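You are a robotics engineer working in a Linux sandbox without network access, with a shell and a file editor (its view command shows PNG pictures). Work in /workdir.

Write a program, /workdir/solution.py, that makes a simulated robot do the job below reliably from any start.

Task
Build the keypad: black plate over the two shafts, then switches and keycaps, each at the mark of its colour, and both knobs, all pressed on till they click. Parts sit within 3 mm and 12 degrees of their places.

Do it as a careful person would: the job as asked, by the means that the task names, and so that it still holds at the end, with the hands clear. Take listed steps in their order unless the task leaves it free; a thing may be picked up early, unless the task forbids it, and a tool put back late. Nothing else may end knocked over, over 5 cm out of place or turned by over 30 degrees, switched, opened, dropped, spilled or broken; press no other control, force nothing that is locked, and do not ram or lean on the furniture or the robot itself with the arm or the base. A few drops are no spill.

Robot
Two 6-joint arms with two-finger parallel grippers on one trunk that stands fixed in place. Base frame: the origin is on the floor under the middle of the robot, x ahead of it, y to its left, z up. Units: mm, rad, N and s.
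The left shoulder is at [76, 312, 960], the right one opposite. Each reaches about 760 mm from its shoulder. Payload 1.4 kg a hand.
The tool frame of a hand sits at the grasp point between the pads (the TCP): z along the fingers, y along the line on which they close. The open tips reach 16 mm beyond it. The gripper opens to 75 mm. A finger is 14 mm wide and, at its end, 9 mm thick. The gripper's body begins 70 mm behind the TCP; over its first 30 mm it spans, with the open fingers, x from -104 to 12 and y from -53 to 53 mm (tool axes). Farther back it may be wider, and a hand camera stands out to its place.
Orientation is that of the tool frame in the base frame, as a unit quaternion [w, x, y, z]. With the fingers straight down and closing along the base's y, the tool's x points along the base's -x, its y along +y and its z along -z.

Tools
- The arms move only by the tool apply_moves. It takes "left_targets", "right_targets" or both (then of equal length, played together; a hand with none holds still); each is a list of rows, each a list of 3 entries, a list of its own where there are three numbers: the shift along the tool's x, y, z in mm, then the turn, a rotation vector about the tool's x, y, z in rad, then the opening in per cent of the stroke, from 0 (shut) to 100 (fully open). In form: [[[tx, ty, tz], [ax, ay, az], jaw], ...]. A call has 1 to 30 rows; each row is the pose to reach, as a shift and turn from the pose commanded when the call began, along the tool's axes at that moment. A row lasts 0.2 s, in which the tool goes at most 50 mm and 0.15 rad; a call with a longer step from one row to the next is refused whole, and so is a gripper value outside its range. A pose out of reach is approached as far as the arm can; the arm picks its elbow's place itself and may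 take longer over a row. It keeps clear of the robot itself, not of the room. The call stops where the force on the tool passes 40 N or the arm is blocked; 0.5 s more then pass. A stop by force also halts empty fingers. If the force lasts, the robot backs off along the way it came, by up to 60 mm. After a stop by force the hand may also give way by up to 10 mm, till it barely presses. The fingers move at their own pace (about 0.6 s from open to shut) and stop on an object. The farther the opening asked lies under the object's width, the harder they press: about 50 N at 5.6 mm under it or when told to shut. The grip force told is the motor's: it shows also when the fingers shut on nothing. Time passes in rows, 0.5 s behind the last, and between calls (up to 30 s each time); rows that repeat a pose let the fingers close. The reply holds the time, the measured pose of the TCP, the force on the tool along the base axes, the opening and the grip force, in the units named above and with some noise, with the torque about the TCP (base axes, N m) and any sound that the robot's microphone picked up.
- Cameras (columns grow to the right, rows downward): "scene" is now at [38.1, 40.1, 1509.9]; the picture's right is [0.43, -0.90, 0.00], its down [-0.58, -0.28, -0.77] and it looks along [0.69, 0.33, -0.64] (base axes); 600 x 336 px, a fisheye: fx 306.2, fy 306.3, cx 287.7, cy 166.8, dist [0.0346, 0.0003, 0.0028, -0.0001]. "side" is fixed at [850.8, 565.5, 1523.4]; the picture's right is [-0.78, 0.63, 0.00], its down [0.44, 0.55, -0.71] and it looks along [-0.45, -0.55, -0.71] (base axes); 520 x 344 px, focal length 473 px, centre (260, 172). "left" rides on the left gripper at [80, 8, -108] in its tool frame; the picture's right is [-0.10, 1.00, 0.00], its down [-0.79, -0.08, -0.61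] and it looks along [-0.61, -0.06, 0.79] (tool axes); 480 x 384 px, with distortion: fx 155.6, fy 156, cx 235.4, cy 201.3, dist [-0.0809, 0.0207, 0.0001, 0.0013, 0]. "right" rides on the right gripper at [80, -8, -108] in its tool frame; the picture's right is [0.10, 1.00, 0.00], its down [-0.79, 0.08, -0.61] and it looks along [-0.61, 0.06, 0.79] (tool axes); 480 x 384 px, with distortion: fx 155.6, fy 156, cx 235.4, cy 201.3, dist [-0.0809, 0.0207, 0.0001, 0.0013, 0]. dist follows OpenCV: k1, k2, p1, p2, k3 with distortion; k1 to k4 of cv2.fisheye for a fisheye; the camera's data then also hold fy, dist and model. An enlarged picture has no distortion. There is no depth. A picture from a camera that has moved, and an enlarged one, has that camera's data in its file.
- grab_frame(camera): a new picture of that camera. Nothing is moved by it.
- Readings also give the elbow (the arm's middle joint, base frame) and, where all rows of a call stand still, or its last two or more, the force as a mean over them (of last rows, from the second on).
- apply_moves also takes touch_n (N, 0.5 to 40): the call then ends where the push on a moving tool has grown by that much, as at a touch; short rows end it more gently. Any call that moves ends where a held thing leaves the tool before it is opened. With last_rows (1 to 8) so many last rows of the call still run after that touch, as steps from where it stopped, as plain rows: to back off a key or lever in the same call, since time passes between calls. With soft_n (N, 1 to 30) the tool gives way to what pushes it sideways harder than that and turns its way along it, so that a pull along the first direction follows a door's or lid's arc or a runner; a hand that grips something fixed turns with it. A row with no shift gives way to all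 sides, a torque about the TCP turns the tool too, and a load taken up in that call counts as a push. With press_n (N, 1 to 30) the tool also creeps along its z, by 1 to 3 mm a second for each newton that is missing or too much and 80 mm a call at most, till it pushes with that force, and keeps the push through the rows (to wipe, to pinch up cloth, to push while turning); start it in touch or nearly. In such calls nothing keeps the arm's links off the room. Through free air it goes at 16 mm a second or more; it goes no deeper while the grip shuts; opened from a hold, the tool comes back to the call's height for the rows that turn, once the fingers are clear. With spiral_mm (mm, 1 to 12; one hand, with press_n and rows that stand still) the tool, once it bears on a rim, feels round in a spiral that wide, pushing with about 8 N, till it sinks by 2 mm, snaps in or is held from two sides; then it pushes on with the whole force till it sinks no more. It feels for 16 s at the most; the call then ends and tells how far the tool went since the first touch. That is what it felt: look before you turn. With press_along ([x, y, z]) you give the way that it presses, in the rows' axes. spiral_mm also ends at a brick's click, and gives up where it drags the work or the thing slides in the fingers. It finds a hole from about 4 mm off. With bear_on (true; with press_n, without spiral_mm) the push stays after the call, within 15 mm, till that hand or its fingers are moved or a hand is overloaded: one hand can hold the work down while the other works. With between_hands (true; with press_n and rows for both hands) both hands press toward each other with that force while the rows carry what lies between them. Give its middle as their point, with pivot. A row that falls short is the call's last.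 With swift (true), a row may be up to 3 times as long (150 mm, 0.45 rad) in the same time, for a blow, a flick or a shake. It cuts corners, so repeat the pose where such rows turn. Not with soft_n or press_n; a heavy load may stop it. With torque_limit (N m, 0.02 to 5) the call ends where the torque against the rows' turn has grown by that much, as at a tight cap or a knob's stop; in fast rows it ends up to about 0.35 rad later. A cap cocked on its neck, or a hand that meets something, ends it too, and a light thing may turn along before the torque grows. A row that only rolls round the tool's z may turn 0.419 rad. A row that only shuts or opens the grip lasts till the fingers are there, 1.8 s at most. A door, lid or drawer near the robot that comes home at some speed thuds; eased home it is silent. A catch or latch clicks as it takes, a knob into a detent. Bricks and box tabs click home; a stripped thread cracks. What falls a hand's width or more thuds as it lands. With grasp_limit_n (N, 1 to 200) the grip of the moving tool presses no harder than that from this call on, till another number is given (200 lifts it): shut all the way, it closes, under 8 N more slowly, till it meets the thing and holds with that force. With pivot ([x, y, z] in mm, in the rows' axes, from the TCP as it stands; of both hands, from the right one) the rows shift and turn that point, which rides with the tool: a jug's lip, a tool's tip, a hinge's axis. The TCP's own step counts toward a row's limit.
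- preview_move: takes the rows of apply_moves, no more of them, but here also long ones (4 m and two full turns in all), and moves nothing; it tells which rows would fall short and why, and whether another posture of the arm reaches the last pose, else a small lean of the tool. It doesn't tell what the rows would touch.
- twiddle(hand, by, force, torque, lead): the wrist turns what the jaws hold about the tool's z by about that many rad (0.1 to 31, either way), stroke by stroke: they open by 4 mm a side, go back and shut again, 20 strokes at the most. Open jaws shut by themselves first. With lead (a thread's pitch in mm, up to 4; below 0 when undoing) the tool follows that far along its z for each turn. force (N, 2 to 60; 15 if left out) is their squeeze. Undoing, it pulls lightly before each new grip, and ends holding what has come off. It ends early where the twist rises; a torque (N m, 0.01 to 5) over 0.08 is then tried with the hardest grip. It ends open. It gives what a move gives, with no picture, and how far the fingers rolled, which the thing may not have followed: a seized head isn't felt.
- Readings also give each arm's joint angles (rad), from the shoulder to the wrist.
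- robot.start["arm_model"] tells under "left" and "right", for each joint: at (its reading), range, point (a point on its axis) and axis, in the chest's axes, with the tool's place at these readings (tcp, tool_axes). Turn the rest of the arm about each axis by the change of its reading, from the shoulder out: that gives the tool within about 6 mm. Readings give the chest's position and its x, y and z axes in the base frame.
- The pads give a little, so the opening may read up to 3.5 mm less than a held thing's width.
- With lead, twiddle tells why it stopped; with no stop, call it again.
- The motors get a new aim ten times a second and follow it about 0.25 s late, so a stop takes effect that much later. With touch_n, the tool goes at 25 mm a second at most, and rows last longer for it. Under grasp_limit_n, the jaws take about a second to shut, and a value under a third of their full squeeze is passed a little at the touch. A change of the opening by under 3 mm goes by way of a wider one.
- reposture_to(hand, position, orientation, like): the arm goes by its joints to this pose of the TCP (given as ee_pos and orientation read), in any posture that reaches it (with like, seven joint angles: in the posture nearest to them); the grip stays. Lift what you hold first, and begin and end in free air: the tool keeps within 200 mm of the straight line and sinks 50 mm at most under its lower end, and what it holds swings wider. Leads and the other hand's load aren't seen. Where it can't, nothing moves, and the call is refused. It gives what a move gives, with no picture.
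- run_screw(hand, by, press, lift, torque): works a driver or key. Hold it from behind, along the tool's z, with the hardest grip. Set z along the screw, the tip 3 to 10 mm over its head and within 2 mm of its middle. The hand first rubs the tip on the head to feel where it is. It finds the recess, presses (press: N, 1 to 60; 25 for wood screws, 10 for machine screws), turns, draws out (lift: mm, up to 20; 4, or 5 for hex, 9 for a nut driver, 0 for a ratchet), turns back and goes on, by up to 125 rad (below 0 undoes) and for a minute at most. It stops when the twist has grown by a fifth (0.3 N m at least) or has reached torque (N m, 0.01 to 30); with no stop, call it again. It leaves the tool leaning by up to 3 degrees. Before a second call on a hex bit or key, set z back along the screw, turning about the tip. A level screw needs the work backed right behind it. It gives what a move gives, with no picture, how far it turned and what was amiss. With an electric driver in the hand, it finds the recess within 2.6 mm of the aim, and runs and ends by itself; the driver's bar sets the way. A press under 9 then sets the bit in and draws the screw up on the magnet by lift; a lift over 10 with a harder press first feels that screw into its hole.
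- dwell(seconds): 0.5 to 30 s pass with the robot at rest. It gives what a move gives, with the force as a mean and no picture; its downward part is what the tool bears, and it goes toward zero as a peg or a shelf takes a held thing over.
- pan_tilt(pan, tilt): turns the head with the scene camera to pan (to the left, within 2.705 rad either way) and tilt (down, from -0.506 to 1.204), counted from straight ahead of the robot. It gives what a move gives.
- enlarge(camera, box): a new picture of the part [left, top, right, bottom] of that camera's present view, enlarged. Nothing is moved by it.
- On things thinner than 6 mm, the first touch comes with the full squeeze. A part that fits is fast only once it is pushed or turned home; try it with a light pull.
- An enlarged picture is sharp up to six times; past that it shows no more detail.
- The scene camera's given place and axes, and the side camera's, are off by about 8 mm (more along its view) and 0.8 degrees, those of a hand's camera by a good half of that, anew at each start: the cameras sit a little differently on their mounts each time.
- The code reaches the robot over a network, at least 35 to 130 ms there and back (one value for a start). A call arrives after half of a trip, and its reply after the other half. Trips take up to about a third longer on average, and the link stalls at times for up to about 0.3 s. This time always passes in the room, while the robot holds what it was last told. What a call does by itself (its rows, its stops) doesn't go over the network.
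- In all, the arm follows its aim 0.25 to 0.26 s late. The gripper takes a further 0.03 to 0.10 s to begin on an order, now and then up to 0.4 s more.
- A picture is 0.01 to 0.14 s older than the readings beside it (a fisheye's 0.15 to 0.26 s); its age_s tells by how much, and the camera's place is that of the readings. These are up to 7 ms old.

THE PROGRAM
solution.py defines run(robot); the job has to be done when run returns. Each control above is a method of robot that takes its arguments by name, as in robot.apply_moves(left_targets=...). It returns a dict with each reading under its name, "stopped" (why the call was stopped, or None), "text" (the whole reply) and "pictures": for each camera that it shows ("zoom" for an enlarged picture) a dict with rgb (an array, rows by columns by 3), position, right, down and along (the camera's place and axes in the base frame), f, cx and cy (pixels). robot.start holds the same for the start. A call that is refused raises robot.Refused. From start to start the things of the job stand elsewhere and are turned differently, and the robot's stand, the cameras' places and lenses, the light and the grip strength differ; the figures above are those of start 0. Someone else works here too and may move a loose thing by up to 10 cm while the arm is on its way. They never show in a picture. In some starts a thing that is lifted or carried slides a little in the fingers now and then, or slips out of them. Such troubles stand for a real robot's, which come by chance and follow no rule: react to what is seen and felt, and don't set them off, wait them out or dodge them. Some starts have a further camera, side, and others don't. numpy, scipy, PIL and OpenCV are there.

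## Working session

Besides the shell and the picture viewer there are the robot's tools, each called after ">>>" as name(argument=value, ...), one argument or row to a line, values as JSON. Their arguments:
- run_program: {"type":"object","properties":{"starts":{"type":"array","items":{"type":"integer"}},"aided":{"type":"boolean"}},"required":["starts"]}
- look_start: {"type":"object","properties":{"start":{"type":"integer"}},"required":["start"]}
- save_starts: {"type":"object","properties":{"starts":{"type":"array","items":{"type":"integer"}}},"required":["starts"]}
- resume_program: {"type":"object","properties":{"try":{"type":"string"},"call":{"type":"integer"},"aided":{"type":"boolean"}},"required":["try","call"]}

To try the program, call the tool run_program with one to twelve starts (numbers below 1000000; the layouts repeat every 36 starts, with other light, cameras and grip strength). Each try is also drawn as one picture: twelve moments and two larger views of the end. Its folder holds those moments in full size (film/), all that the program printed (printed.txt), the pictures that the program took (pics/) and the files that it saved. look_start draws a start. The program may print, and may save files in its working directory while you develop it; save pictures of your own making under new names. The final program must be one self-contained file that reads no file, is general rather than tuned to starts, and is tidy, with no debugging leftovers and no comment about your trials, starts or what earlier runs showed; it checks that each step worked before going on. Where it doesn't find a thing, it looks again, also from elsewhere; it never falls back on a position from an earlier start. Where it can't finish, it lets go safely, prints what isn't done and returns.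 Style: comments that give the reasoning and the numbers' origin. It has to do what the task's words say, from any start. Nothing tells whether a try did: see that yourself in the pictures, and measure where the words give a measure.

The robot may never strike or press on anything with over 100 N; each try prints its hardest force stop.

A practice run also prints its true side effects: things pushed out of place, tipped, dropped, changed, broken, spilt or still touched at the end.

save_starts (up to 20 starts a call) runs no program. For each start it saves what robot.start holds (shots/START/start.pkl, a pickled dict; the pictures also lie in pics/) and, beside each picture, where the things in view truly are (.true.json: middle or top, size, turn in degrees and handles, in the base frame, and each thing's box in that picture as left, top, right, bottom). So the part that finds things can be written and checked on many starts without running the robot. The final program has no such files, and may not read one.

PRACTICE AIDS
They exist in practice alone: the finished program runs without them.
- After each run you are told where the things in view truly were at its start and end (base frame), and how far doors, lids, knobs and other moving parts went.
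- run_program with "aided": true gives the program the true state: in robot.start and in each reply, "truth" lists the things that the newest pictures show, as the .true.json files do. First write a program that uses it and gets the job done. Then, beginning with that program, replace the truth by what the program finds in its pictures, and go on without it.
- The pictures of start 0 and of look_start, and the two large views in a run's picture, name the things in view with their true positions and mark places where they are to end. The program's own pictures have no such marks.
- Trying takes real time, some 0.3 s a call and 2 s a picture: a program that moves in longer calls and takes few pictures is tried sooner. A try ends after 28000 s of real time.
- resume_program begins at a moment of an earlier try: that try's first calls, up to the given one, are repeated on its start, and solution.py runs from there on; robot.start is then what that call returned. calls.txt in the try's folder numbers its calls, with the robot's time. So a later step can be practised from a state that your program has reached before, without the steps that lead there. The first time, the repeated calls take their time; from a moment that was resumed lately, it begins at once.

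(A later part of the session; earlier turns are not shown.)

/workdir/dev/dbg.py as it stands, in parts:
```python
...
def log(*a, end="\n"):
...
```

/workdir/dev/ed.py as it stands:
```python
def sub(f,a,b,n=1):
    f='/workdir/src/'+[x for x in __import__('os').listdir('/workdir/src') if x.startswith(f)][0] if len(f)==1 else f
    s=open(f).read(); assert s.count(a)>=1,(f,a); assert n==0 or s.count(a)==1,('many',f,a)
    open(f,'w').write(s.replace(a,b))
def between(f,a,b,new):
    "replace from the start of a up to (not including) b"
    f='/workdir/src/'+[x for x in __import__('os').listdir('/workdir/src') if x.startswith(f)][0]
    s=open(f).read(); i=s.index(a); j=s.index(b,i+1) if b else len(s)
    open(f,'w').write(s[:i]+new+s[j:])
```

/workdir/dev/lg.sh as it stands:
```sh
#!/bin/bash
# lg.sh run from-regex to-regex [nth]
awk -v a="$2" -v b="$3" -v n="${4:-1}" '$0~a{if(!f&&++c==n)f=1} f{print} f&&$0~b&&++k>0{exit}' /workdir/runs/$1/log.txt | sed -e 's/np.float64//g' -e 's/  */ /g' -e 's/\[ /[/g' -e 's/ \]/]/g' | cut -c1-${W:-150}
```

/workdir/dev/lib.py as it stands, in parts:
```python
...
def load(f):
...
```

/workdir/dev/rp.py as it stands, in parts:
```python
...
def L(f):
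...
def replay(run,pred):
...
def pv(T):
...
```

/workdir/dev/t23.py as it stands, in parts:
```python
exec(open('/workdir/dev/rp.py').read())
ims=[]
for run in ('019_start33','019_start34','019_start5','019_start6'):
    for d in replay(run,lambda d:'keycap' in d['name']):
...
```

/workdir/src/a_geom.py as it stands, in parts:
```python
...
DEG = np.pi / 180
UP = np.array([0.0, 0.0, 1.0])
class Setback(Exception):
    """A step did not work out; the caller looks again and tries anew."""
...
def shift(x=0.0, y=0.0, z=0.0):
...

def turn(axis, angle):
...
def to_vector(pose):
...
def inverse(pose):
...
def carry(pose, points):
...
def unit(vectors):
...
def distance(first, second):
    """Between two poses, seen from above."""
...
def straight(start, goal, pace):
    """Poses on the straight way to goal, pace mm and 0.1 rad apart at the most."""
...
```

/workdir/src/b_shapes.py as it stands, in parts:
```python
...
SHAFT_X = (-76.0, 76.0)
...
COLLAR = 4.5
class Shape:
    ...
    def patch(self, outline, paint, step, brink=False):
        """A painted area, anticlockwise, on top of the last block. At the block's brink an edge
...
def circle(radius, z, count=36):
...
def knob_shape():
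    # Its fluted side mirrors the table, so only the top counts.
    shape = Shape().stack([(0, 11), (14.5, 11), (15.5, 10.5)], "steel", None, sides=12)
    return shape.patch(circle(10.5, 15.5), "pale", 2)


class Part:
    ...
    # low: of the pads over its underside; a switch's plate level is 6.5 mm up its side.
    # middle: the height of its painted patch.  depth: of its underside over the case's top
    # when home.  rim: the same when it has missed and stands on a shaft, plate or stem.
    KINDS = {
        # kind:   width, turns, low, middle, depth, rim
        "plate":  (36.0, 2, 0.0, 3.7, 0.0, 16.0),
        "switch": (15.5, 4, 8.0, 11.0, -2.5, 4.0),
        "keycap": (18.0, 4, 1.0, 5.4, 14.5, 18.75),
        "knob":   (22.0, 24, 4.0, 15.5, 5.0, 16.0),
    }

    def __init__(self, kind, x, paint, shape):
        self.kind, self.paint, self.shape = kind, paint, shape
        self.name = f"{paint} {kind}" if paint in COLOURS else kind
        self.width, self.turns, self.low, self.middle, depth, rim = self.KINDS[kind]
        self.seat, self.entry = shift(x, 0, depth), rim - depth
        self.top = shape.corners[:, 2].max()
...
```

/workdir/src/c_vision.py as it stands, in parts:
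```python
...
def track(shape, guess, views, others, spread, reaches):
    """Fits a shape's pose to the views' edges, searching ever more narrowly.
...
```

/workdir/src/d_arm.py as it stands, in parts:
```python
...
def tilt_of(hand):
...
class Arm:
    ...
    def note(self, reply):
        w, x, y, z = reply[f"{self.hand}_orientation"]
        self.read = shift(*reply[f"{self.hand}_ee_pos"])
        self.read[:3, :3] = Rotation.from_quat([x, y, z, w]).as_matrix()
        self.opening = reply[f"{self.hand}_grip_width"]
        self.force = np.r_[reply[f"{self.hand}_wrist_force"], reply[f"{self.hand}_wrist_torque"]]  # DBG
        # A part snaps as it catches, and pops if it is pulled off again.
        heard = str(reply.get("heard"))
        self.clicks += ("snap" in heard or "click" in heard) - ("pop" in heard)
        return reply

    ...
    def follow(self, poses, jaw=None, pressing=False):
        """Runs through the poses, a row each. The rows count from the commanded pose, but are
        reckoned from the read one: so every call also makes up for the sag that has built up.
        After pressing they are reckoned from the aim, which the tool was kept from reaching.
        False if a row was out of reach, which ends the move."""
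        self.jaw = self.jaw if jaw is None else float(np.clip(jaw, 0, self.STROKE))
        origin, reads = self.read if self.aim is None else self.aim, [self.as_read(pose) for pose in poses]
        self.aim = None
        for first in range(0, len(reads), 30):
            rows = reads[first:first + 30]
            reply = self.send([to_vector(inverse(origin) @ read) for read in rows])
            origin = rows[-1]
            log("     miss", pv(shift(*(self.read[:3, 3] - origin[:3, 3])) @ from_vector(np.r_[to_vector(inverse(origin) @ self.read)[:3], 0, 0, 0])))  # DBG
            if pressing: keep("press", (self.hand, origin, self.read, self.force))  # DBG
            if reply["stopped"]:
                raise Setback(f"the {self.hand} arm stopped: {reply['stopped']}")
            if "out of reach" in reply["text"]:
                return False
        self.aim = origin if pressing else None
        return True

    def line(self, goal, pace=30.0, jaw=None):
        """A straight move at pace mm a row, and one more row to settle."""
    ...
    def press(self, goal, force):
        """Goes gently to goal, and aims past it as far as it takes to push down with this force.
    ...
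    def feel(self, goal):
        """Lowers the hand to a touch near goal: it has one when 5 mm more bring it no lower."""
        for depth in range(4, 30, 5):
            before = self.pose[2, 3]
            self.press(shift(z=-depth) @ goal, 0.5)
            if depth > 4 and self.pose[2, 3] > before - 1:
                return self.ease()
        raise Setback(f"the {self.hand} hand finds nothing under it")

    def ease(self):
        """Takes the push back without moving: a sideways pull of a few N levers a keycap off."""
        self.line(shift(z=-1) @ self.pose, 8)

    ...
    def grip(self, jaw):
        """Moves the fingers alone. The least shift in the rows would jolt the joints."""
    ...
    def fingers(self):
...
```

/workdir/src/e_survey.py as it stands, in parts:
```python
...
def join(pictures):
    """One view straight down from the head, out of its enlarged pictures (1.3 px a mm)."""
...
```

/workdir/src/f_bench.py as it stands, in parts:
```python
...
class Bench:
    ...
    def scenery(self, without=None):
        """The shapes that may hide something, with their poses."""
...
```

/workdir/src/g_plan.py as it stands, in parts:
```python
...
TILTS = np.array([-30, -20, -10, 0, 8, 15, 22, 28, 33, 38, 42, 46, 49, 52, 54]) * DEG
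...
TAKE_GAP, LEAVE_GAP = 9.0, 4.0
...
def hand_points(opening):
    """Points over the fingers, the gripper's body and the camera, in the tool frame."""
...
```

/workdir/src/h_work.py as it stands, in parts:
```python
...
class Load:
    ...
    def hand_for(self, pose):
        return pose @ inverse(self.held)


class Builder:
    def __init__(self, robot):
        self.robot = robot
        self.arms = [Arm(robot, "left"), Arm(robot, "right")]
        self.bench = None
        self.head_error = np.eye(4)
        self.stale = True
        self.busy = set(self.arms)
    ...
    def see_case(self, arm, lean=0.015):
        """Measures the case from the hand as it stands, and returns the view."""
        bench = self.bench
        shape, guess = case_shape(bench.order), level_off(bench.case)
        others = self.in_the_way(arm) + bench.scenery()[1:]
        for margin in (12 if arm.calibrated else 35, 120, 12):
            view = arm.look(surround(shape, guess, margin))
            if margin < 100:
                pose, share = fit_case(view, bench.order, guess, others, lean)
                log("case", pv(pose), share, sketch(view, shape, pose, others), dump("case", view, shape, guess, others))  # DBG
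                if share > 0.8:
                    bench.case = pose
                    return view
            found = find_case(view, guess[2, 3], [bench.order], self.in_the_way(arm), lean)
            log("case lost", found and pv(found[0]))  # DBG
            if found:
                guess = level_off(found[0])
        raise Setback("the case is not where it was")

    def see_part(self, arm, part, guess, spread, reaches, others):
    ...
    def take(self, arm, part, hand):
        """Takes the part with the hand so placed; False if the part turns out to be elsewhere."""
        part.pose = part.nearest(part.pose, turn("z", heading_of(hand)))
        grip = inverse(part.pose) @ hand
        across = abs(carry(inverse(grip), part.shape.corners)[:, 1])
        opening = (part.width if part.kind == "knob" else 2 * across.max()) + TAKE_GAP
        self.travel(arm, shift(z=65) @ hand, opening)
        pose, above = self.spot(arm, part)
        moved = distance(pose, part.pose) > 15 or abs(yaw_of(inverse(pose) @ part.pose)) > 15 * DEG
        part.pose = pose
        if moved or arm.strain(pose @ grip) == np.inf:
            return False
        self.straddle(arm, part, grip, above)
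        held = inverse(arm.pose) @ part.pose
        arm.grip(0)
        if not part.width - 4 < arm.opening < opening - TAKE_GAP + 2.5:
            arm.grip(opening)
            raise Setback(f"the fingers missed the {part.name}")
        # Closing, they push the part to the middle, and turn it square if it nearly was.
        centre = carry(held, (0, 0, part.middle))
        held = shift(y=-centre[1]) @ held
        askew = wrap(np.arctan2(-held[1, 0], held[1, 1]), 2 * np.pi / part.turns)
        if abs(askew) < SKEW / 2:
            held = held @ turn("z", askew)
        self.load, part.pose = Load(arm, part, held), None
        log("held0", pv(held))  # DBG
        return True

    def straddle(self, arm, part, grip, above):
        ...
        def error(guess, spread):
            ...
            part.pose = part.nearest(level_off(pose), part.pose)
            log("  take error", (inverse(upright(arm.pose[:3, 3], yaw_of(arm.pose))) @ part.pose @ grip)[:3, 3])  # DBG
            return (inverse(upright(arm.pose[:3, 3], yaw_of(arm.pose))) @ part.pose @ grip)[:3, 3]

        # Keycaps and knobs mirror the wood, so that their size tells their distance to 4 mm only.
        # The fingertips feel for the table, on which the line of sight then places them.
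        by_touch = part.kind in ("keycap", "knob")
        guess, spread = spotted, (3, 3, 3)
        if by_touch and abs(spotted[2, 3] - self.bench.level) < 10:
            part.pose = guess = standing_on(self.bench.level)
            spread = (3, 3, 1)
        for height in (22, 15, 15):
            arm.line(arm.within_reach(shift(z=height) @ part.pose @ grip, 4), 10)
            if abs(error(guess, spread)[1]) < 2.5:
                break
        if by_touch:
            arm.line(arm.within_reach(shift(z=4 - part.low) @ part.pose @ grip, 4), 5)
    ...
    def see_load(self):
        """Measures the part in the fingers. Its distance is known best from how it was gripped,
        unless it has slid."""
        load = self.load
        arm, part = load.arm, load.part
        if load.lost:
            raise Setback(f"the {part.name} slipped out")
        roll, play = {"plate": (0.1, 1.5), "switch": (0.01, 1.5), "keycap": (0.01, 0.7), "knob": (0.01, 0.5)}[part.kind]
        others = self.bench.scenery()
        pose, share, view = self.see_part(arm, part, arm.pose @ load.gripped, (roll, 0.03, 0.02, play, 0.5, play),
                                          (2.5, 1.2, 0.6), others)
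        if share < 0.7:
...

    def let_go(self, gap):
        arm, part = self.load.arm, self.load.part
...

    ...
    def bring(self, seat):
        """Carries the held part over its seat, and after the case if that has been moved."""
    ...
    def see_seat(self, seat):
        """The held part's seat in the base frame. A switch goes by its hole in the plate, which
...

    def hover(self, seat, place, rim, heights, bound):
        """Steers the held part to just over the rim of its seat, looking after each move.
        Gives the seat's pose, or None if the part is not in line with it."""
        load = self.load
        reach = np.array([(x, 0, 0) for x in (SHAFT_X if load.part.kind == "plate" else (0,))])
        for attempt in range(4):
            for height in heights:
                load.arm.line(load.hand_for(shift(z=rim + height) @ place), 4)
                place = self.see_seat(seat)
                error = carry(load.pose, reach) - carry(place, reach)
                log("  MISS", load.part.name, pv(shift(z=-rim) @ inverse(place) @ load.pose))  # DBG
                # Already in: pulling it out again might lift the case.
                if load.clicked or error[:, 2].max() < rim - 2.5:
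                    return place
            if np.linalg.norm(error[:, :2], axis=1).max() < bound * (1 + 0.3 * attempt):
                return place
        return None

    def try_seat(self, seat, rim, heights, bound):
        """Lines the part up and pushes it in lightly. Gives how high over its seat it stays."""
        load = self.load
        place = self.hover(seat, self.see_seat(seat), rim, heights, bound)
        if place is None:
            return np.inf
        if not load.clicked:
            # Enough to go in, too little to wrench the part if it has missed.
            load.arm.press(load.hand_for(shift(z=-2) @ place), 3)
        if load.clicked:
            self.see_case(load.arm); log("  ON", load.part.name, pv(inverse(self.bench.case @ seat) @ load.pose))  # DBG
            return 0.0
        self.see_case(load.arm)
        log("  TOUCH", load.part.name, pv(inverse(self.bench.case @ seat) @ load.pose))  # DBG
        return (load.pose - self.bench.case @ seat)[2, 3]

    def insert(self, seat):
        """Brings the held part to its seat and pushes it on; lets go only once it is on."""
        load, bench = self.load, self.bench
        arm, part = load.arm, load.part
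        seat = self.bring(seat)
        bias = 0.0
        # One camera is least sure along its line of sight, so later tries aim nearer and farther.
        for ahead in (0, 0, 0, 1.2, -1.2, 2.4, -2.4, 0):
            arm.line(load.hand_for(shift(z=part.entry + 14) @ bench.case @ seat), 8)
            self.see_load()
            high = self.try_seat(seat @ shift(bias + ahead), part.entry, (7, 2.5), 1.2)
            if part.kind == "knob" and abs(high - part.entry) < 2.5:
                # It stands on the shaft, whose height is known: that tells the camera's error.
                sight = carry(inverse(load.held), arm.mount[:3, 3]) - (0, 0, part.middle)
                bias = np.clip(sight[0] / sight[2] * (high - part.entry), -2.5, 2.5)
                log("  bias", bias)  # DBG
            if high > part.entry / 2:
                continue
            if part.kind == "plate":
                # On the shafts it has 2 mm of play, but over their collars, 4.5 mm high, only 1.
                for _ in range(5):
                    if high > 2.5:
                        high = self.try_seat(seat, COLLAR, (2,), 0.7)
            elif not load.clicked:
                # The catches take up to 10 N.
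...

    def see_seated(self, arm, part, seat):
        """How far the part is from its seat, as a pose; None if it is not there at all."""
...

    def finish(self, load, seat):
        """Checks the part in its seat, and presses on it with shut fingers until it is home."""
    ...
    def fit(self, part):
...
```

```bash
cd /workdir; cat > /tmp/e.py <<'E'
import pickle,numpy as np,sys
np.set_printoptions(precision=2,suppress=True,linewidth=200)
o=pickle.load(open(sys.argv[1],'rb'))
for n in sorted({x[1] for x in o}):
  for r in sorted({x[0] for x in o}):
    E=np.array([e for rr,nn,e in o if rr==r and nn==n])
    print(n,r,' '.join(f"{E[:,k].mean(0)}±{E[:,k].std(0)}" for k in range(E.shape[1])))
  E=np.array([e for rr,nn,e in o if nn==n]); print(n,'rms xy',np.sqrt((E[:,:,:2]**2).sum(2).mean(0)))
E
python3 /tmp/e.py runs/020_start5/x6.pkl
```

```text
A 320 [-0.08  0.19  2.26]±[0.6  0.4  0.73] [-0.32 -0.01  4.  ]±[0.56 0.41 0.78] [1.12 0.25 0.74]±[0.68 0.42 0.69]
A 430 [ 0.31 -0.13  3.42]±[0.15 0.55 1.52] [ 0.07 -0.31  3.6 ]±[0.84 0.31 0.89] [0.71 0.05 0.36]±[0.47 0.2  1.59]
A 520 [ 0.08 -0.35  1.3 ]±[0.43 0.41 1.85] [ 0.06 -0.37  4.3 ]±[0.6  0.65 1.93] [0.54 0.01 0.54]±[0.54 0.35 2.45]
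A 600 [-0.17 -0.08  0.7 ]±[1.06 0.41 2.96] [ 0.11 -0.3   4.38]±[0.53 0.64 2.36] [ 0.43  0.34 -0.44]±[0.58 0.76 1.12]
A rms xy [0.84 0.89 1.08]
B 320 [-0.3   0.14  2.24]±[0.77 0.79 0.55] [ 0.28 -0.08  3.42]±[0.69 0.37 0.82] [ 0.16  0.26 -2.28]±[0.69 0.3  0.19]
B 430 [0.21 0.03 2.14]±[0.9  0.71 1.43] [0.11 0.15 2.14]±[0.82 0.38 0.74] [-0.01  0.17 -1.52]±[0.74 0.2  0.97]
B 520 [-0.21  0.23  2.06]±[0.89 0.46 3.69] [ 0.55 -0.23  3.36]±[0.71 0.58 2.99] [ 0.35 -0.19 -1.74]±[0.69 0.45 0.63]
B 600 [-0.01  0.08  4.36]±[0.54 0.36 1.75] [-0.15 -0.22  1.62]±[0.96 0.22 3.37] [-0.31 -0.22 -2.38]±[0.84 0.09 1.46]
B rms xy [1.03 0.97 0.86]
C 320 [ 0.42 -0.36  2.52]±[0.52 0.3  0.33] [-0.02  0.3   1.64]±[0.4  0.61 0.73] [ 0.02  0.2  -1.1 ]±[0.3  0.49 0.24]
C 430 [ 0.19 -0.28  2.02]±[0.95 0.7  2.72] [-0.27 -0.08  2.78]±[0.46 0.32 1.05] [-0.11 -0.1  -1.64]±[0.67 0.39 0.56]
C 520 [-0.01  0.03  0.66]±[0.48 0.62 1.77] [-0.13  0.33  2.74]±[0.82 0.43 1.78] [ 0.19  0.25 -2.22]±[0.48 0.49 2.05]
C 600 [ 0.32 -0.37  0.94]±[0.75 0.55 2.2 ] [-0.36  0.23  0.9 ]±[0.46 0.22 2.7 ] [-0.44  0.35 -2.34]±[0.62 0.63 1.58]
C rms xy [0.98 0.78 0.82]
D 320 [-0.11 -0.11  4.38]±[0.35 0.29 0.6 ] [-0.19  0.23  2.5 ]±[0.45 0.1  0.41] [ 0.87  0.17 -1.52]±[0.52 0.53 0.87]
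D 430 [ 0.18 -0.01  4.94]±[0.39 0.21 1.96] [0.18 0.17 3.26]±[0.71 0.64 1.2 ] [ 0.62 -0.09 -1.82]±[0.64 0.57 1.09]
D 520 [ 0.73 -0.35  6.54]±[0.36 0.47 1.76] [-0.01 -0.19  2.78]±[0.93 0.49 1.65] [-0.87 -0.29 -1.72]±[1.35 0.37 4.41]
D 600 [ 0.06 -0.16  5.84]±[0.82 0.32 2.08] [ 0.02 -0.    3.58]±[1.03 0.15 2.76] [ 0.22 -0.2  -1.64]±[0.69 0.66 3.27]
D rms xy [0.75 0.93 1.25]
E 320 [-0.1  -0.39  2.02]±[0.44 0.16 1.06] [0.34 0.01 2.86]±[0.36 0.52 0.81] [ 0.42  0.41 -1.78]±[0.31 0.46 0.5 ]
E 430 [-0.24  0.18  1.52]±[0.7  0.76 2.27] [ 0.34 -0.18  4.04]±[0.96 0.26 1.8 ] [ 0.6  -0.18 -1.94]±[0.83 0.2  0.87]
E 520 [-0.44  0.66 -0.4 ]±[0.67 0.75 2.63] [0.04 0.1  3.96]±[0.52 0.33 3.85] [ 0.2  -0.08 -2.36]±[0.47 0.82 0.81]
E 600 [-0.04  0.17  2.64]±[0.82 0.49 0.87] [0.64 0.29 4.7 ]±[0.78 0.43 1.56] [ 0.18  0.57 -3.72]±[1.06 0.59 1.37]
E rms xy [1.01 0.91 1.07]
```

```bash
cd /workdir && python3 - <<'E'
import pickle,numpy as np
np.set_printoptions(precision=2,suppress=True,linewidth=200)
o=pickle.load(open('runs/020_start5/x6.pkl','rb'))
for n in 'ABCDE':
  E=np.array([e for rr,nn,e in o if nn==n]); d=E[:,2]-E[:,1]; print(n,'drift',d.mean(0),d.std(0),'final|hover<1', np.sqrt((E[np.hypot(*E[:,1,:2].T)<1][:,2,:2]**2).sum(1).mean()), 'corr',np.corrcoef(E[:,1,0],E[:,2,0])[0,1],np.corrcoef(E[:,1,1],E[:,2,1])[0,1])
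E
W=140 dev/lg.sh 019_start5 "plan red switch" "ON red" | grep -v "^case\|plate\|^part\|take err" | tail -n +12
```

```text
A drift [ 0.72  0.41 -3.77] [1.03 0.87 2.12] final|hover<1 1.082760271834605 corr -0.25941122368340025 -0.3918194258035735
B drift [-0.15  0.1  -4.62] [0.57 0.45 2.98] final|hover<1 0.7752515157877764 corr 0.7518061758724011 0.37580427746794337
C drift [ 0.11 -0.02 -3.84] [0.74 0.5  2.4 ] final|hover<1 0.7775923427867799 corr 0.18350084989870327 0.50164344050493
D drift [ 0.21 -0.15 -4.71] [1.69 0.8  4.33] final|hover<1 1.0471451258784026 corr -0.5520377616745934 -0.24152623811700236
E drift [ 0.01  0.12 -6.34] [0.61 0.44 3.25] final|hover<1 0.9013187684114675 corr 0.6606164823213385 0.7345440705893008
 call left 3 at [487.06 -22.79 891.65] F [-0.3 0. -1.] 75.2 t=134.9 miss [-0.62 0.31 -5.94] [-0.05 0.49 0.09]
 call left 14 at [442.61 13.99 904.87] F [-3.4 2.5 -2.] 75.2 t=138.5 miss [2.75 1.38 7.49] [-0.48 -0.6 -0.39]
tips [-0.15 -0.14 0.11] [0. -0.04 -0.07] 0.9 30
cal [-0.2 0.13 0.45 1.41 1.12 0.78] [495.41 -29.61 779.33] -133.84 [-0.03 0.43 0.11] 1.94 0.31
 call left 25 at [437.84 11.81 904.61] F [-3.7 1.9 -0.6] 75.2 t=145.6 miss [-2.03 -0.92 -1.29] [-0.2 0.32 0.57]
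 call left 2 at [438.34 12.27 894.4] F [2.7 -2.7 0.2] 75.2 t=146.6 miss [-1.51 -0.47 -3.15] [-0.32 0.18 0.24]
tips [-0.04 0.1 0.3] [0.01 -0.03 0.08] 0.95 32
cal [-0.21 0.15 0.47 1.33 1.14 0.84] [495.47 -29.36 779.44] -133.86 [0. 0.44 0.13] 2.04 0.31
 call left 20 at [490.07 -22.25 893.73] F [3.4 -2.4 1.5] 75.2 t=152.9 miss [2.38 1.24 -0.32] [-0.52 0.04 -0.75]
 call left 3 at [490.06 -23.89 875.63] F [0.5 -0.9 0.4] 75.2 t=154.2 miss [2.27 -0.32 8.27] [-0.4 -0.96 0.29]
cal [-0.2 0.15 0.52 1.26 1.16 0.87] [495.73 -29.4 779.17] -133.89 [0.02 0.47 0.16] 1.95 0.31
 call left 13 at [486.16 -21.87 872.58] F [-0.6 0.5 0.5] 75.2 t=158.3 miss [-1.51 1.59 -2.97] [0.24 0.57 0.38]
 call left 2 at [487.55 -23.84 869.05] F [-0.3 1.9 0.6] 75.2 t=159.4 miss [-0.18 -0.35 1.57] [0.11 -0.06 0.08]
cal [-0.15 0.12 0.55 1.31 1.14 0.94] [495.44 -29.21 779.37] -133.92 [0.04 0.44 0.18] 1.76 0.31
plan red switch left 22.0 0.28 seat 0.15 [-42. 0. -2.5] [0. 0. 90.]
 call left 18 at [505.87 123.07 867.93] F [-1.8 0.4 -0.1] 24.6 t=165.2 miss [-1.11 -1.19 -1.14] [-0.65 0.55 -0.25]
 call left 2 at [506.89 122.97 849.27] F [1.7 -1. 2.] 24.6 t=166.2 miss [-0.13 -1.21 3.56] [0.15 -0.02 -0.01]
spot red switch [499.12 65.69 754.61] [0.15 0.21 95.66] off [-7.79 -55.6 -0.62] [(0.74)] 36
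plan red switch left 22.0 1.05 seat 0.15 [-42. 0. -2.5] [0. 0. 90.]
 call left 3 at [496.89 71.1 849.21] F [-0.5 0.3 0.7] 24.6 t=168.3 miss [-1.86 2.36 -2.83] [0.32 -0.24 0.17]
 call left 2 at [498.79 69.94 846.5] F [-2.1 0.5 -0.3] 24.6 t=169.3 miss [-0.02 1.19 1.44] [-0.22 0.07 0.04]
spot red switch [499. 66.57 758.01] [0.14 -0.17 95.69] off [-0.12 0.88 3.4] [(0.89)] 37
 call left 6 at [499.22 71.07 805.75] F [-0.7 -0.2 1.] 24.6 t=171.7 miss [0.55 1.46 0.31] [-0.17 -0.18 -0.2]
 call left 6 at [497.65 71.18 782.48] F [-0.8 -0.1 1.2] 24.6 t=173.8 miss [-1.39 0.58 -0.65] [0.29 0.33 0.19]
 call left 2 at [497.81 72.18 780.25] F [7.3 -3.3 -0.8] 24.6 t=175.2 miss [-0.86 1.82 -3.58] [-0.03 0.07 -0.19]
 call left 2 at [496.12 72.1 780.39] F [-0.3 0.6 -2.2] 24.6 t=176.6 miss [-2.59 1.26 -3.61] [0.28 0.25 -0.26]
 call left 2 at [497.83 72.07 782.54] F [-1.2 0.1 -1.6] 24.6 t=178.0 miss [-0.89 1.24 -1.38] [-0.02 0.07 -0.18]
 call left 4 at [498.66 71.17 784.11] F [-0.7 0.4 0.2] 14.2 t=180.0 
held0 [6.16 0.02 23.12] [0.02 -158.08 0.13]
 call left 5 at [496.79 72.21 850.5] F [-0.1 1.1 -0.9] 14.2 t=181.7 miss [-1.84 1.03 -1.55] [0.16 0.01 -0.03]
 call left 9 at [526.27 4.16 861.11] F [-1.1 -0.1 0.2] 14.2 t=184.2 miss [3.71 1.18 9.19] [-0.12 -0.8 0.16]
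 call left 2 at [522.3 2.24 839.45] F [6.5 -3. 2.5] 14.2 t=185.2 miss [-0.21 -0.84 0.31] [-0.02 0.16 0.04]
 call left 4 at [523.77 1.01 823.31] F [0.6 -0.7 1.5] 14.2 t=187.1 miss [1.68 0.2 2.09] [-0.01 -0.14 -0.06]
 call left 4 at [518.71 2.96 807.97] F [4. -1.6 0.8] 14.2 t=189.2 miss [-3.21 1.91 -6.9] [-0.14 0.97 -0.06]
 MISS red switch [-3.32 -0.51 -0.27] [-0.1 0.98 -0.1]
 call left 3 at [520.11 2.15 808.17] F [-2.2 1.9 -0.2] 14.2 t=190.8 miss [-1.7 1.45 -2.96] [-0.01 0.4 -0.04]
 MISS red switch [-1.16 -0.63 0.1] [0.11 0.27 0.03]
 call left 3 at [521.67 1.01 815.1] F [6.5 -3.4 -0.4] 14.2 t=192.5 miss [-0.65 -0.31 -0.2] [-0.3 -0.08 -0.03]
 MISS red switch [0.53 -0.37 6.51] [0.18 -0.13 0.13]
 call left 3 at [521.35 1.4 813.68] F [-3.9 3.1 -0.2] 14.2 t=194.2 miss [-1.06 0.01 2.88] [0.03 -0.13 -0.13]
 MISS red switch [0.49 -1.08 5.91] [-0.01 -0.23 0.03]
 call left 10 at [523.39 0.82 806.49] F [3. -1.1 5.2] 14.2 t=197.4 miss [7.66 -5.23 20.43] [-0.38 -3.03 0.37]
 TOUCH red switch [2.95 -0.6 5.99] [0.19 -0.91 -0.14]
 call left 6 at [520.26 2.39 816.43] F [-4.6 2.2 -3.9] 14.2 t=199.6 miss [-2.21 -0.26 -4.57] [0.1 0.23 0.19]
 call left 2 at [523.94 0.43 823.34] F [3.9 -2.3 -0.9] 14.2 t=201.4 miss [0.92 -1.48 8.34] [-0.06 -0.91 0.24]
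 MISS red switch [2.75 -0.52 15.56] [-0.01 -0.96 -0.1]
 call left 5 at [522.74 2.59 811.48] F [-4.1 2.3 0.3] 14.2 t=203.6 miss [-0.75 -0.05 1.29] [0.06 -0.02 0.04]
 MISS red switch [0.6 -0.3 4.06] [-0.07 -0.07 0.]
 call left 10 at [523.89 2.6 806.13] F [2.1 -0.9 6.5] 14.2 t=206.7 miss [7.29 -4.35 20.4] [-0.26 -2.45 0.15]
 TOUCH red switch [1.56 -0.12 6.36] [-0.09 -0.38 -0.02]
 call left 6 at [523.07 4.04 816.54] F [2.1 -1.3 -1.5] 14.2 t=208.8 miss [-0.34 0.95 -3.59] [0.23 0.56 -0.04]
 call left 2 at [521.63 3.79 812.02] F [9.6 -5.4 -0.1] 14.2 t=210.5 miss [-1.92 0.94 -2.58] [0.08 0.31 0.11]
 MISS red switch [-2.09 0.81 3.67] [-0.09 0.43 0.01]
 call left 2 at [522.82 3.1 811.05] F [3.1 -1.6 0.7] 14.2 t=212.0 miss [-0.3 0.87 0.56] [-0.12 -0.13 0.01]
 MISS red switch [-0.17 1.23 3.03] [0.03 -0.18 -0.01]
 call left 3 at [521.94 2.7 812.55] F [0.9 0.4 -0.4] 14.2 t=213.7 miss [-0.76 1.27 -2.25] [0.02 -0.08 0.09]
 MISS red switch [-0.75 1.03 4.43] [0.01 -0.1 -0.01]
 call left 2 at [521.65 1.71 813.14] F [-1.1 0.8 -0.7] 14.2 t=215.2 miss [-0.94 0.89 2.42] [-0.01 -0.19 0.07]
 MISS red switch [-0.17 0.6 4.97] [0.04 -0.19 0.05]
 call left 10 at [523.72 0.22 806.32] F [-3. 1.2 4.] 14.2 t=218.3 miss [8.06 -4.69 20.19] [-0.41 -2.38 0.11]
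 TOUCH red switch [2.67 0.96 6.43] [0.22 -0.23 0.21]
 call left 6 at [523.13 1.26 818.71] F [-1.2 1. -0.3] 14.2 t=220.5 miss [1.04 0.21 -1.8] [-0.22 0.48 -0.17]
 call left 2 at [521.8 0.37 816.33] F [-3.2 1.7 0.] 14.2 t=222.3 miss [-1.58 0.11 1.16] [0.17 0.03 0.05]
 MISS red switch [-0.27 -0.96 8.13] [-0.16 -0.03 -0.06]
 call left 3 at [523.28 0.57 815.19] F [1.3 -1.3 -0.8] 14.2 t=224.0 miss [-0.41 -0.11 4.98] [-0.07 -0.36 0.04]
 MISS red switch [1.13 -0.3 7.17] [0.04 -0.36 -0.]
 call left 11 at [524.73 -0.89 806.45] F [1.8 -1.1 5.2] 14.2 t=227.5 miss [7.68 -6.23 20.32] [-0.48 -2.77 0.32]
 TOUCH red switch [3.24 0.13 6.08] [0.19 -0.7 0.02]
 call left 6 at [521.78 2.07 816.47] F [12.5 -7.1 -0.9] 14.2 t=229.8 miss [-0.39 0.35 -4.34] [-0.01 0.31 -0.03]
 call left 2 at [520.56 2.99 815.59] F [4.3 -2.6 0.2] 14.2 t=231.5 miss [-1.69 0.46 0.69] [0.13 0.13 0.14]
 MISS red switch [-0.88 -0.76 7.48] [-0.09 0.1 -0.11]
 call left 3 at [522.56 2.08 814.61] F [7.2 -3.9 0.3] 14.2 t=233.2 miss [0.3 -0.37 4.15] [-0. -0.44 0.06]
 MISS red switch [1.53 -0.28 6.71] [-0.01 -0.49 -0.16]
 call left 2 at [521.64 2.8 812.86] F [-9.3 5.3 -0.4] 14.2 t=234.6 miss [-0.65 0.08 -1.71] [0.02 -0.24 0.11]
 MISS red switch [0.56 -0.39 5.47] [-0.05 -0.3 -0.15]
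 call left 2 at [521.33 3.72 812.61] F [-2.1 1.9 -0.4] 14.2 t=236.1 miss [-0.96 0.67 2.62] [-0.34 -0.02 -0.06]
 MISS red switch [-0.26 0.72 4.95] [0.25 -0.11 0.19]
 call left 10 at [521.93 3.46 800.4] F [-3.9 2.3 2.1] 14.2 t=239.2 {'heard': 'snap'} miss [6.55 -3.6 14.53] [-0.33 -2.06 0.01]
 ON red switch [0.64 0.02 0.16] [0.01 0.02 0.12]
```

```bash
cd /workdir && python3 - <<'E'
exec(open('dev/ed.py').read())
sub('d','''        self.force = np.r_[''','''        self.push = reply[f"{self.hand}_wrist_force"][2]
        self.force = np.r_[''')
sub('d','''        self.aim = origin if pressing else None
        return True
''','''        # In free air, friction shows as a push of 4 N at the most.
        blocked = self.push > 5 and self.read[2, 3] > origin[2, 3] + 1
        self.aim = origin if pressing or blocked else None
        return True
''')
sub('d','''        After pressing they are reckoned from the aim, which the tool was kept from reaching.''','''        While the tool bears on something they are reckoned from the aim, lest the push build up.''')
sub('d','''        """Lowers the hand to a touch near goal: it has one when 5 mm more bring it no lower."""''','''        """Lowers the hand to a touch near goal: till it pushes, or 5 mm more bring it no lower."""''')
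sub('d','''            if depth > 4 and self.pose[2, 3] > before - 1:''','''            if self.push > 8 or depth > 4 and self.pose[2, 3] > before - 1:''')
sub('d','''    def ease(self):''','''    def drag(self, way):
        """Slides the tool level, keeping its push. The first 2 mm only take up the friction."""
        goal = shift(*way + 2 * unit(way)) @ self.aimed
        self.follow([*straight(self.aimed, goal, 1), goal], pressing=True)

    def ease(self):''')
sub('h','''                if share > 0.8:
                    bench.case = pose''','''                if share > (0.6 if arm.calibrated and distance(pose, guess) < 6 else 0.8):
                    bench.case = pose''')
sub('h','''        held = inverse(arm.pose) @ part.pose
        arm.grip(0)
''','''        arm.grip(0)
''')
sub('h','''        centre = carry(held, (0, 0, part.middle))
''','''        held = inverse(arm.pose) @ part.pose
        centre = carry(held, (0, 0, part.middle))
''')
sub('h','''        if by_touch and abs(spotted[2, 3] - self.bench.level) < 10:''','''        if spotted[2, 3] < self.bench.level + (10 if by_touch else -8):''')
between('h','''        roll, play = {"plate"''','''    def let_go''','''        roll, play = {"plate": (0.1, 1.5), "switch": (0.01, 1.5), "keycap": (0.01, 0.5), "knob": (0.01, 0.5)}[part.kind]
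        guess, others = arm.pose @ load.gripped, self.bench.scenery()
        pose, share, view = self.see_part(arm, part, guess, (roll, 0.03, 0.02, 1.5, 0.5, play), (2.5, 1.2, 0.6), others)
        if share < 0.75:
            # Between the pads it can only shift and pitch.
            starts = [guess @ shift(x) @ turn("y", pitch * DEG) for x in (-5, 0, 5) for pitch in (-14, -7, 0, 7, 14)]
            slid, better = max((track(part.shape, start, [view], [arm.fingers(), *others], (roll, 0.1, 0.02, 2, 0.5, 2),
                                      (4, 2, 1, 0.6)) for start in starts), key=lambda fit: fit[1])
            log("  slid?", pv(inverse(pose) @ slid), better)  # DBG
            if better > max(share + 0.15, 0.7) and TILTS[0] < tilt_of(inverse(slid) @ arm.pose) < TILTS[-2]:
                pose, share, load.gripped = slid, better, inverse(arm.pose) @ slid
        if share < 0.45:
            raise Setback(f"the {part.name} sits badly in the fingers")
        load.held = inverse(arm.pose) @ pose

''')
between('h','''    def try_seat''','''    def see_seated''','''    def try_seat(self, seat, rim, heights, bound):
        """Lines the part up and pushes it in lightly. Gives how high over its seat it stays."""
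        load = self.load
        place = self.hover(seat, self.see_seat(seat), rim, heights, bound)
        if place is None:
            return np.inf
        if not load.clicked:
            # Half of the error that is left is chance, so half is corrected. The push is enough
            # for the part to go in, and too little to wrench it if it has missed.
            left = (load.pose - place)[:2, 3]
            load.arm.press(load.hand_for(shift(*left / 2, -2) @ place), 3)
        for drags_left in (3, 2, 1, 0):
            if load.clicked:
                self.see_case(load.arm); log("  ON", load.part.name, pv(inverse(self.bench.case @ seat) @ load.pose))  # DBG
                return 0.0
            place = self.see_seat(seat)
            log("  TOUCH", load.part.name, pv(inverse(place) @ load.pose))  # DBG
            if abs((load.pose - place)[2, 3] - rim) < 2.5 and load.part.kind == "knob":
                # It stands on the shaft, whose height is known: that tells the camera's error.
                sight = load.pose[:3, 3] + load.part.middle * UP - (load.arm.pose @ load.arm.mount)[:3, 3]
                place = shift(*sight / sight[2] * ((load.pose - place)[2, 3] - rim) * (1, 1, 0)) @ place
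            way = (place - load.pose)[:3, 3]
            if not drags_left or abs(way[2] + rim) > min(2.5, rim / 2) or not 0.5 < np.hypot(*way[:2]) < 5:
                return -way[2]
            # It stands on the rim, and will drop in as it slides across.
            load.arm.drag(way * (1, 1, 0))

    def insert(self, seat):
        """Brings the held part to its seat and pushes it on; lets go only once it is on."""
        load, bench = self.load, self.bench
        arm, part = load.arm, load.part
        seat = self.bring(seat)
        # One camera is least sure along its line of sight, so later tries aim nearer and farther.
        for ahead in (0, 0, 1.2, -1.2, 2.4, -2.4):
            arm.line(load.hand_for(shift(z=part.entry + 14) @ bench.case @ seat), 8)
            self.see_load()
            # Fingertips that stand out under the plate meet the case before it does.
            floor = -min(0, carry(inverse(load.held), hand_points(arm.opening))[:, 2].min()) * (part.kind == "plate")
            high = self.try_seat(seat @ shift(ahead), part.entry, (7, 2.5), 1.2)
            if high > (part.entry + floor) / 2:
                continue
            if part.kind == "plate":
                # On the shafts it has 2 mm of play, but over their collars, 4.5 mm high, only 1.
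                for _ in range(4):
                    if high > floor + 2.5 or self.astray(bench.case @ seat) > 0.9:
                        high = self.try_seat(seat, max(COLLAR, floor), (2,), 0.7)
            elif not load.clicked:
                # The catches take up to 10 N.
                arm.press(load.hand_for(shift(z=-2) @ bench.case @ seat), 10)
                self.see_case(arm); log("  ON2", part.name, pv(inverse(bench.case @ seat) @ load.pose), load.clicked)  # DBG
                if part.kind == "keycap" and not load.clicked:
                    continue
            arm.ease()
            self.let_go(LEAVE_GAP)
            return self.finish(load, seat)
        raise Setback(f"the {part.name} does not go on")

''')
between('h','''    def hover''','''    def try_seat''','''    def hover(self, seat, place, rim, heights, bound):
        """Steers the held part to just over the rim of its seat, looking after each move.
        Gives the seat's pose, or None if the part is not in line with it."""
        load = self.load
        for attempt in range(4):
            for height in heights:
                load.arm.line(load.hand_for(shift(z=rim + height) @ place), 4)
                place = self.see_seat(seat)
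                log("  MISS", load.part.name, pv(shift(z=-rim) @ inverse(place) @ load.pose))  # DBG
                # Already in: pulling it out again might lift the case.
                if load.clicked or load.offsets(place)[:, 2].max() < rim - 2.5:
                    return place
            if load.astray(place) < bound * (1 + 0.3 * attempt):
                return place
        return None

''')
sub('h','self.astray(bench.case @ seat) > 0.9:','high > 2.5 and load.astray(bench.case @ seat) > 0.9:')
sub('h','''        return pose @ inverse(self.held)
''','''        return pose @ inverse(self.held)

    def offsets(self, place):
        """Of the part's middle, or of the plate's two holes, from where they belong."""
        points = [(x, 0, 0) for x in (SHAFT_X if self.part.kind == "plate" else (0,))]
        return carry(self.pose, points) - carry(place, points)

    def astray(self, place):
        return np.linalg.norm(self.offsets(place)[:, :2], axis=1).max()
''')
E
cat > dev/t24.py <<'E'
# slide recovery test: perturb the guess of held parts
exec(open('/workdir/dev/rp.py').read())
import time
rng=np.random.default_rng(0)
W={'plate':35.1,'switch':14.3,'keycap':17.2,'knob':20.6}
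for run in ('019_start34','019_start5','019_start6'):
    for d in replay(run,lambda d:d['name']!='case'):
        kind=d['name'].split()[-1]
        if abs(d['open']-W[kind])>1 or tilt_of(d['hand'])>50*DEG: continue
        v,S,O,g=d['view'],d['S'],d['O'],d['guess']
        roll,play={"plate": (0.1, 1.5), "switch": (0.01, 1.5), "keycap": (0.01, 0.5), "knob": (0.01, 0.5)}[kind]
        T,sh=track(S,g,[v],O,(roll,.03,.02,1.5,.5,play),(2.5,1.2,.6))
        P=shift(rng.uniform(-6,6),0,rng.uniform(-4,4))@turn('y',rng.uniform(-14,14)*DEG); g2=T@P
        T1,sh1=track(S,g2,[v],O,(roll,.03,.02,1.5,.5,play),(2.5,1.2,.6))
        t=time.time()
        starts=[g2@shift(x)@turn('y',p*DEG) for x in(-5,0,5) for p in (-14,-7,0,7,14)]
        T2,sh2=max((track(S,s,[v],O,(roll,.1,.02,2,.5,2),(4,2,1,.6)) for s in starts),key=lambda r:r[1])
        e=to_vector(inverse(T)@T2); e1=to_vector(inverse(T)@T1)
        print(run[9:],d['n'],d['name'],'%.2f'%sh,'P',P[[0,2],3].round(0),'%.0f'%(to_vector(P)[1]/DEG),'narrow %.2f'%sh1,e1[[3,5]].round(1),'wide %.2f'%sh2,e[[3,5]].round(1),'%.0f'%(e[1]/DEG))
E
python3 dev/t24.py | sed -e 's/  */ /g' | awk 'NR%2==0' | head -40
```

```text
34 23 plate 0.90 P [-6. 3.] 12 narrow 0.43 [-4.9 2. ] wide 0.91 [-0. 0.1] 0
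34 71 yellow switch 0.98 P [5. 3.] -14 narrow 0.71 [3. 2.2] wide 0.99 [-0.5 0.2] 1
34 87 green switch 0.99 P [-4. 3.] 1 narrow 1.00 [-1.1 1.2] wide 1.00 [-0.5 0.9] -1
34 101 green switch 1.00 P [-5. 1.] 4 narrow 0.99 [-1.6 1.1] wide 1.00 [-0. 0.2] -0
34 121 blue switch 0.84 P [6. 1.] 4 narrow 0.54 [7.1 1.6] wide 0.86 [-0.6 0.3] 1
34 145 yellow keycap 0.96 P [3. 0.] -5 narrow 0.94 [ 0.4 -0.1] wide 0.96 [-0.8 0.7] 0
34 193 knob 0.77 P [-2. 1.] -5 narrow 0.71 [-0.3 0.6] wide 0.81 [-3.4 2.7] 2
5 13 plate 0.87 P [ 5. -2.] 3 narrow 0.66 [ 3.3 -1.1] wide 0.89 [ 0.1 -0.1] -0
5 51 red switch 0.99 P [-3. 3.] -12 narrow 0.86 [-0.3 2.8] wide 0.99 [-0.7 0.5] 0
5 63 red switch 0.98 P [ 4. -2.] -13 narrow 0.77 [ 3. -0.] wide 0.98 [ 0.6 -0.6] 0
5 84 yellow switch 0.92 P [ 1. -2.] 5 narrow 0.93 [-0.5 -0. ] wide 0.95 [-1.4 0.6] 3
5 100 yellow switch 0.96 P [-5. 1.] 12 narrow 0.82 [-4.1 0.9] wide 1.00 [-1.9 0.9] 3
5 122 green switch 0.97 P [-1. 1.] 14 narrow 0.91 [-3.6 0.2] wide 1.00 [-3.1 1.4] 3
5 154 blue switch 0.98 P [-0. 0.] 8 narrow 1.00 [-1.5 0.2] wide 1.00 [-0.6 0.2] 2
5 168 blue switch 0.96 P [ 5. -3.] 6 narrow 0.95 [ 1.3 -1.4] wide 0.96 [ 0.3 -0.3] 0
5 190 red keycap 0.89 P [4. 4.] 13 narrow 0.27 [3.8 3.9] wide 0.96 [-1.2 0.8] 0
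5 218 green keycap 0.96 P [ 4. -0.] -7 narrow 0.87 [ 1.2 -0.7] wide 0.98 [-0.7 0.5] 1
5 250 knob 0.90 P [ 0. -0.] 12 narrow 0.50 [-0.5 -0. ] wide 0.91 [-2.8 1.2] 1
6 15 plate 0.88 P [-6. 2.] -14 narrow 0.37 [-7.1 3. ] wide 0.88 [-0.1 0.1] 0
6 50 red switch 1.00 P [-5. 3.] -12 narrow 0.46 [-3.5 2.6] wide 1.00 [-0.9 0.6] 1
6 84 green switch 0.85 P [ 1. -2.] -7 narrow 0.75 [ 2.2 -0.9] wide 0.85 [ 0.5 -0.6] 1
6 94 green switch 0.85 P [-3. 1.] 2 narrow 0.85 [-1. 0.6] wide 0.85 [-0.8 0.4] 2
6 131 yellow keycap 0.95 P [-1. 3.] 4 narrow 0.89 [-2.3 1.9] wide 0.97 [-0.1 0.1] 0
6 177 blue keycap 0.89 P [1. 3.] -10 narrow 0.70 [-0.8 2.1] wide 0.95 [ 1.5 -0.9] -1
6 237 knob 0.86 P [ 4. -1.] 9 narrow 0.77 [ 1.9 -0.7] wide 0.86 [ 6.4 -3. ] -1
6 249 knob 0.77 P [ 2. -2.] 6 narrow 0.79 [ 2.7 -1.4] wide 0.78 [-2. 1.] 1
```

```bash
cd /workdir && python3 - <<'E'
exec(open('dev/ed.py').read())
sub('h','''        if share < 0.75:
            # Between the pads it can only shift and pitch.
''','''        moved = to_vector(inverse(guess) @ pose)
        if share < 0.7 or np.linalg.norm(moved[3:]) > 2.5 or abs(moved[1]) > 4 * DEG:
            # Between the pads it can only shift and pitch. A knob's top tells little of its distance.
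            spread = (roll, 0.1, 0.02, 2, 0.5, 0.5 if part.kind == "knob" else 2)
''')
sub('h','''            slid, better = max((track(part.shape, start, [view], [arm.fingers(), *others], (roll, 0.1, 0.02, 2, 0.5, 2),
                                      (4, 2, 1, 0.6)) for start in starts), key=lambda fit: fit[1])''','''            slid, better = max((track(part.shape, start, [view], [arm.fingers(), *others], spread, (4, 2, 1, 0.6))
                                for start in starts), key=lambda fit: fit[1])''')
sub('h','better > max(share + 0.15, 0.7)','better > max(share + 0.05, 0.7)')
between('h','''            if abs((load.pose - place)[2, 3] - rim) < 2.5 and load.part.kind == "knob":''','''            # It stands on the rim, and''','''            high = (load.pose - place)[2, 3]
            if load.part.kind == "knob" and 2 < abs(high - rim) < rim / 2:
                # It stands on the shaft, whose height is known, so it has slid along the line of sight.
                sight = (load.pose @ shift(z=load.part.middle) - load.arm.pose @ load.arm.mount)[:3, 3]
                load.held = load.gripped = inverse(load.arm.pose) @ shift(*sight * (rim - high) / sight[2]) @ load.pose
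                log("  bias", sight * (rim - high) / sight[2])  # DBG
            way = (place - load.pose)[:3, 3] * (1, 1, 0)
            if not drags_left or abs(high - rim) > min(rim / 2, 5) or not 0.5 < np.linalg.norm(way) < 5:
                return high
''')
sub('h','load.arm.drag(way * (1, 1, 0))','load.arm.drag(way)')
sub('b','''[(0, 11), (14.5, 11), (15.5, 10.5)], "steel", None, sides=12)
    return shape.patch(circle(10.5, 15.5), "pale", 2)''','''[(0, 11), (15, 11), (16, 10.45)], "steel", None, sides=12)
    return shape.patch(circle(10.45, 16), "pale", 2)''')
sub('b','(22.0, 24, 4.0, 15.5, 5.0, 16.0)','(22.0, 24, 4.0, 16.0, 5.0, 16.0)')
E
cat dev/t18.py; cat dev/t19.py
```

```text
exec(open('/workdir/dev/lib.py').read())
import sys,time; sys.path.insert(0,'dev'); from kin import truth
for d in sorted(glob.glob('runs/01[45]_start*')):
    s=int(d.split('start')[1]); t0=time.time(); v=join([load(f) for f in sorted(glob.glob(d+'/pics/*zoom.png'))])
    T=truth(s%36); c=[t for t in T if t['name']=='keypad case'][0]
    f=find_case(v,750,list(itertools.permutations(COLOURS)))
    if not f: print(s,'NO CASE'); continue
    C,order=f; Ct=upright([*c['centre'][:2],780],c['yaw']*DEG)@shift(0,7)
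    fix=Ct@inverse(upright(C[:3,3],yaw_of(C))); v.pose=fix@v.pose
    print(s,order==COLOURS,C[:3,3]-Ct[:3,3],round(wrap(yaw_of(C)-yaw_of(Ct))/DEG,1),round(lean_of(C)/DEG,1),end=' ')
    parts=keypad_parts(order)[:-1]; o=''; errs=[]; seen=set()
    for paint in (*COLOURS,'pale','dark'):
        for b in v.blobs(paint,770,*((3000,9000) if paint=='dark' else (90,700))):
            l=carry(inverse(Ct),v.at_height(b[:3,3],780))
            if abs(l[0])<100 and -42<l[1]<28: continue
            r=[(p.name,*recognise(v,p,b,760+12*(p.kind=='plate'),[])) for p in parts if p.paint==paint]
            r.sort(key=lambda x:-x[2]); n,P,q=r[0]
            t=min([t for t in T if t['name']!='plate rest'],key=lambda t:np.hypot(*(P[:2,3]-t['centre'][:2]))); e=np.hypot(*(P[:2,3]-t['centre'][:2]))
            ok=e<12 and all(w in t['name'] for w in n.split())
            if ok:
                seen.add(tuple(t['centre'])); errs.append((e,abs(wrap(yaw_of(P)/DEG-t['yaw'],90))*(n!='knob')))
                o+=' %s %.2f'%(n.split()[-1][:2],q)+('/%.2f'%r[1][2] if len(r)>1 else '')
            elif q>.35: o+=' [X %s %.2f @%d,%d]'%(n,q,*P[:2,3])
    print('maxerr',np.max(errs,0),'%.1fs'%(time.time()-t0),'missing',[t['name'] for t in T if t['name'].split()[-1] in('switch','keycap','knob','plate') and tuple(t['centre']) not in seen]);print('    ',o)
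exec(open('/workdir/dev/lib.py').read())
import sys,time; sys.path.insert(0,'dev'); from kin import truth
msgs=[]
def log(*a,**k): msgs.append(a)
def pv(T): return ""
class Rb: pass
for s in map(int,sys.argv[1:]) if sys.argv[1:] else range(36):
    rb=Rb(); rb.start=pickle.load(open(f'shots/{s}/start.pkl','rb')); arms=[Arm(rb,'left'),Arm(rb,'right')]
    T=truth(s); c=[t for t in T if t['name']=='keypad case'][0]
    b=Bench(upright([*c['centre'][:2],780],c['yaw']*DEG)@shift(0,7),COLOURS); used=[]
    for p in b.parts:
        t=[t for t in T if all(w in t['name'].split() for w in p.name.split()) and t['name']!='plate rest' and t not in used and (p.kind!='switch' or 'plate' not in t['name'])][0]; used.append(t)
        p.pose=upright([*t['centre'][:2],t['foot_top_z'][0]],t['yaw']*DEG)
    b.rest=b.plate.pose; b.ground=np.array([b.case[:2,3],*[p.pose[:2,3] for p in b.parts]],np.float32)
    o='%2d '%s; t0=time.time()
    for p in b.parts:
        o+=' '+p.kind[:2]+':'
        try:
            for k in range(3):
                pl=Planner(b,arms,p,[]); arm,hand,seat=pl.plan(); m=msgs[-1]
                o+='%s%d'%(arm.hand[0].upper(),round(tilt_of(hand)/DEG))
                if seat is not None:
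                    o+=('|' if abs(np.sin(yaw_of(seat)))>.7 and p.kind!='knob' else '')+('(%.0f)'%m[4] if m[4]>2.5 else ''); break
                held=inverse(hand)@p.pose; p.pose=pl.lay_down(arm,held)[1]@held; o+=('(%.0f)'%m[4] if m[4]>3 else '')+'>'
        except Setback as e: o+='FAIL'
        p.home=True
    print(o,'%.0fs'%(time.time()-t0),flush=True)
```

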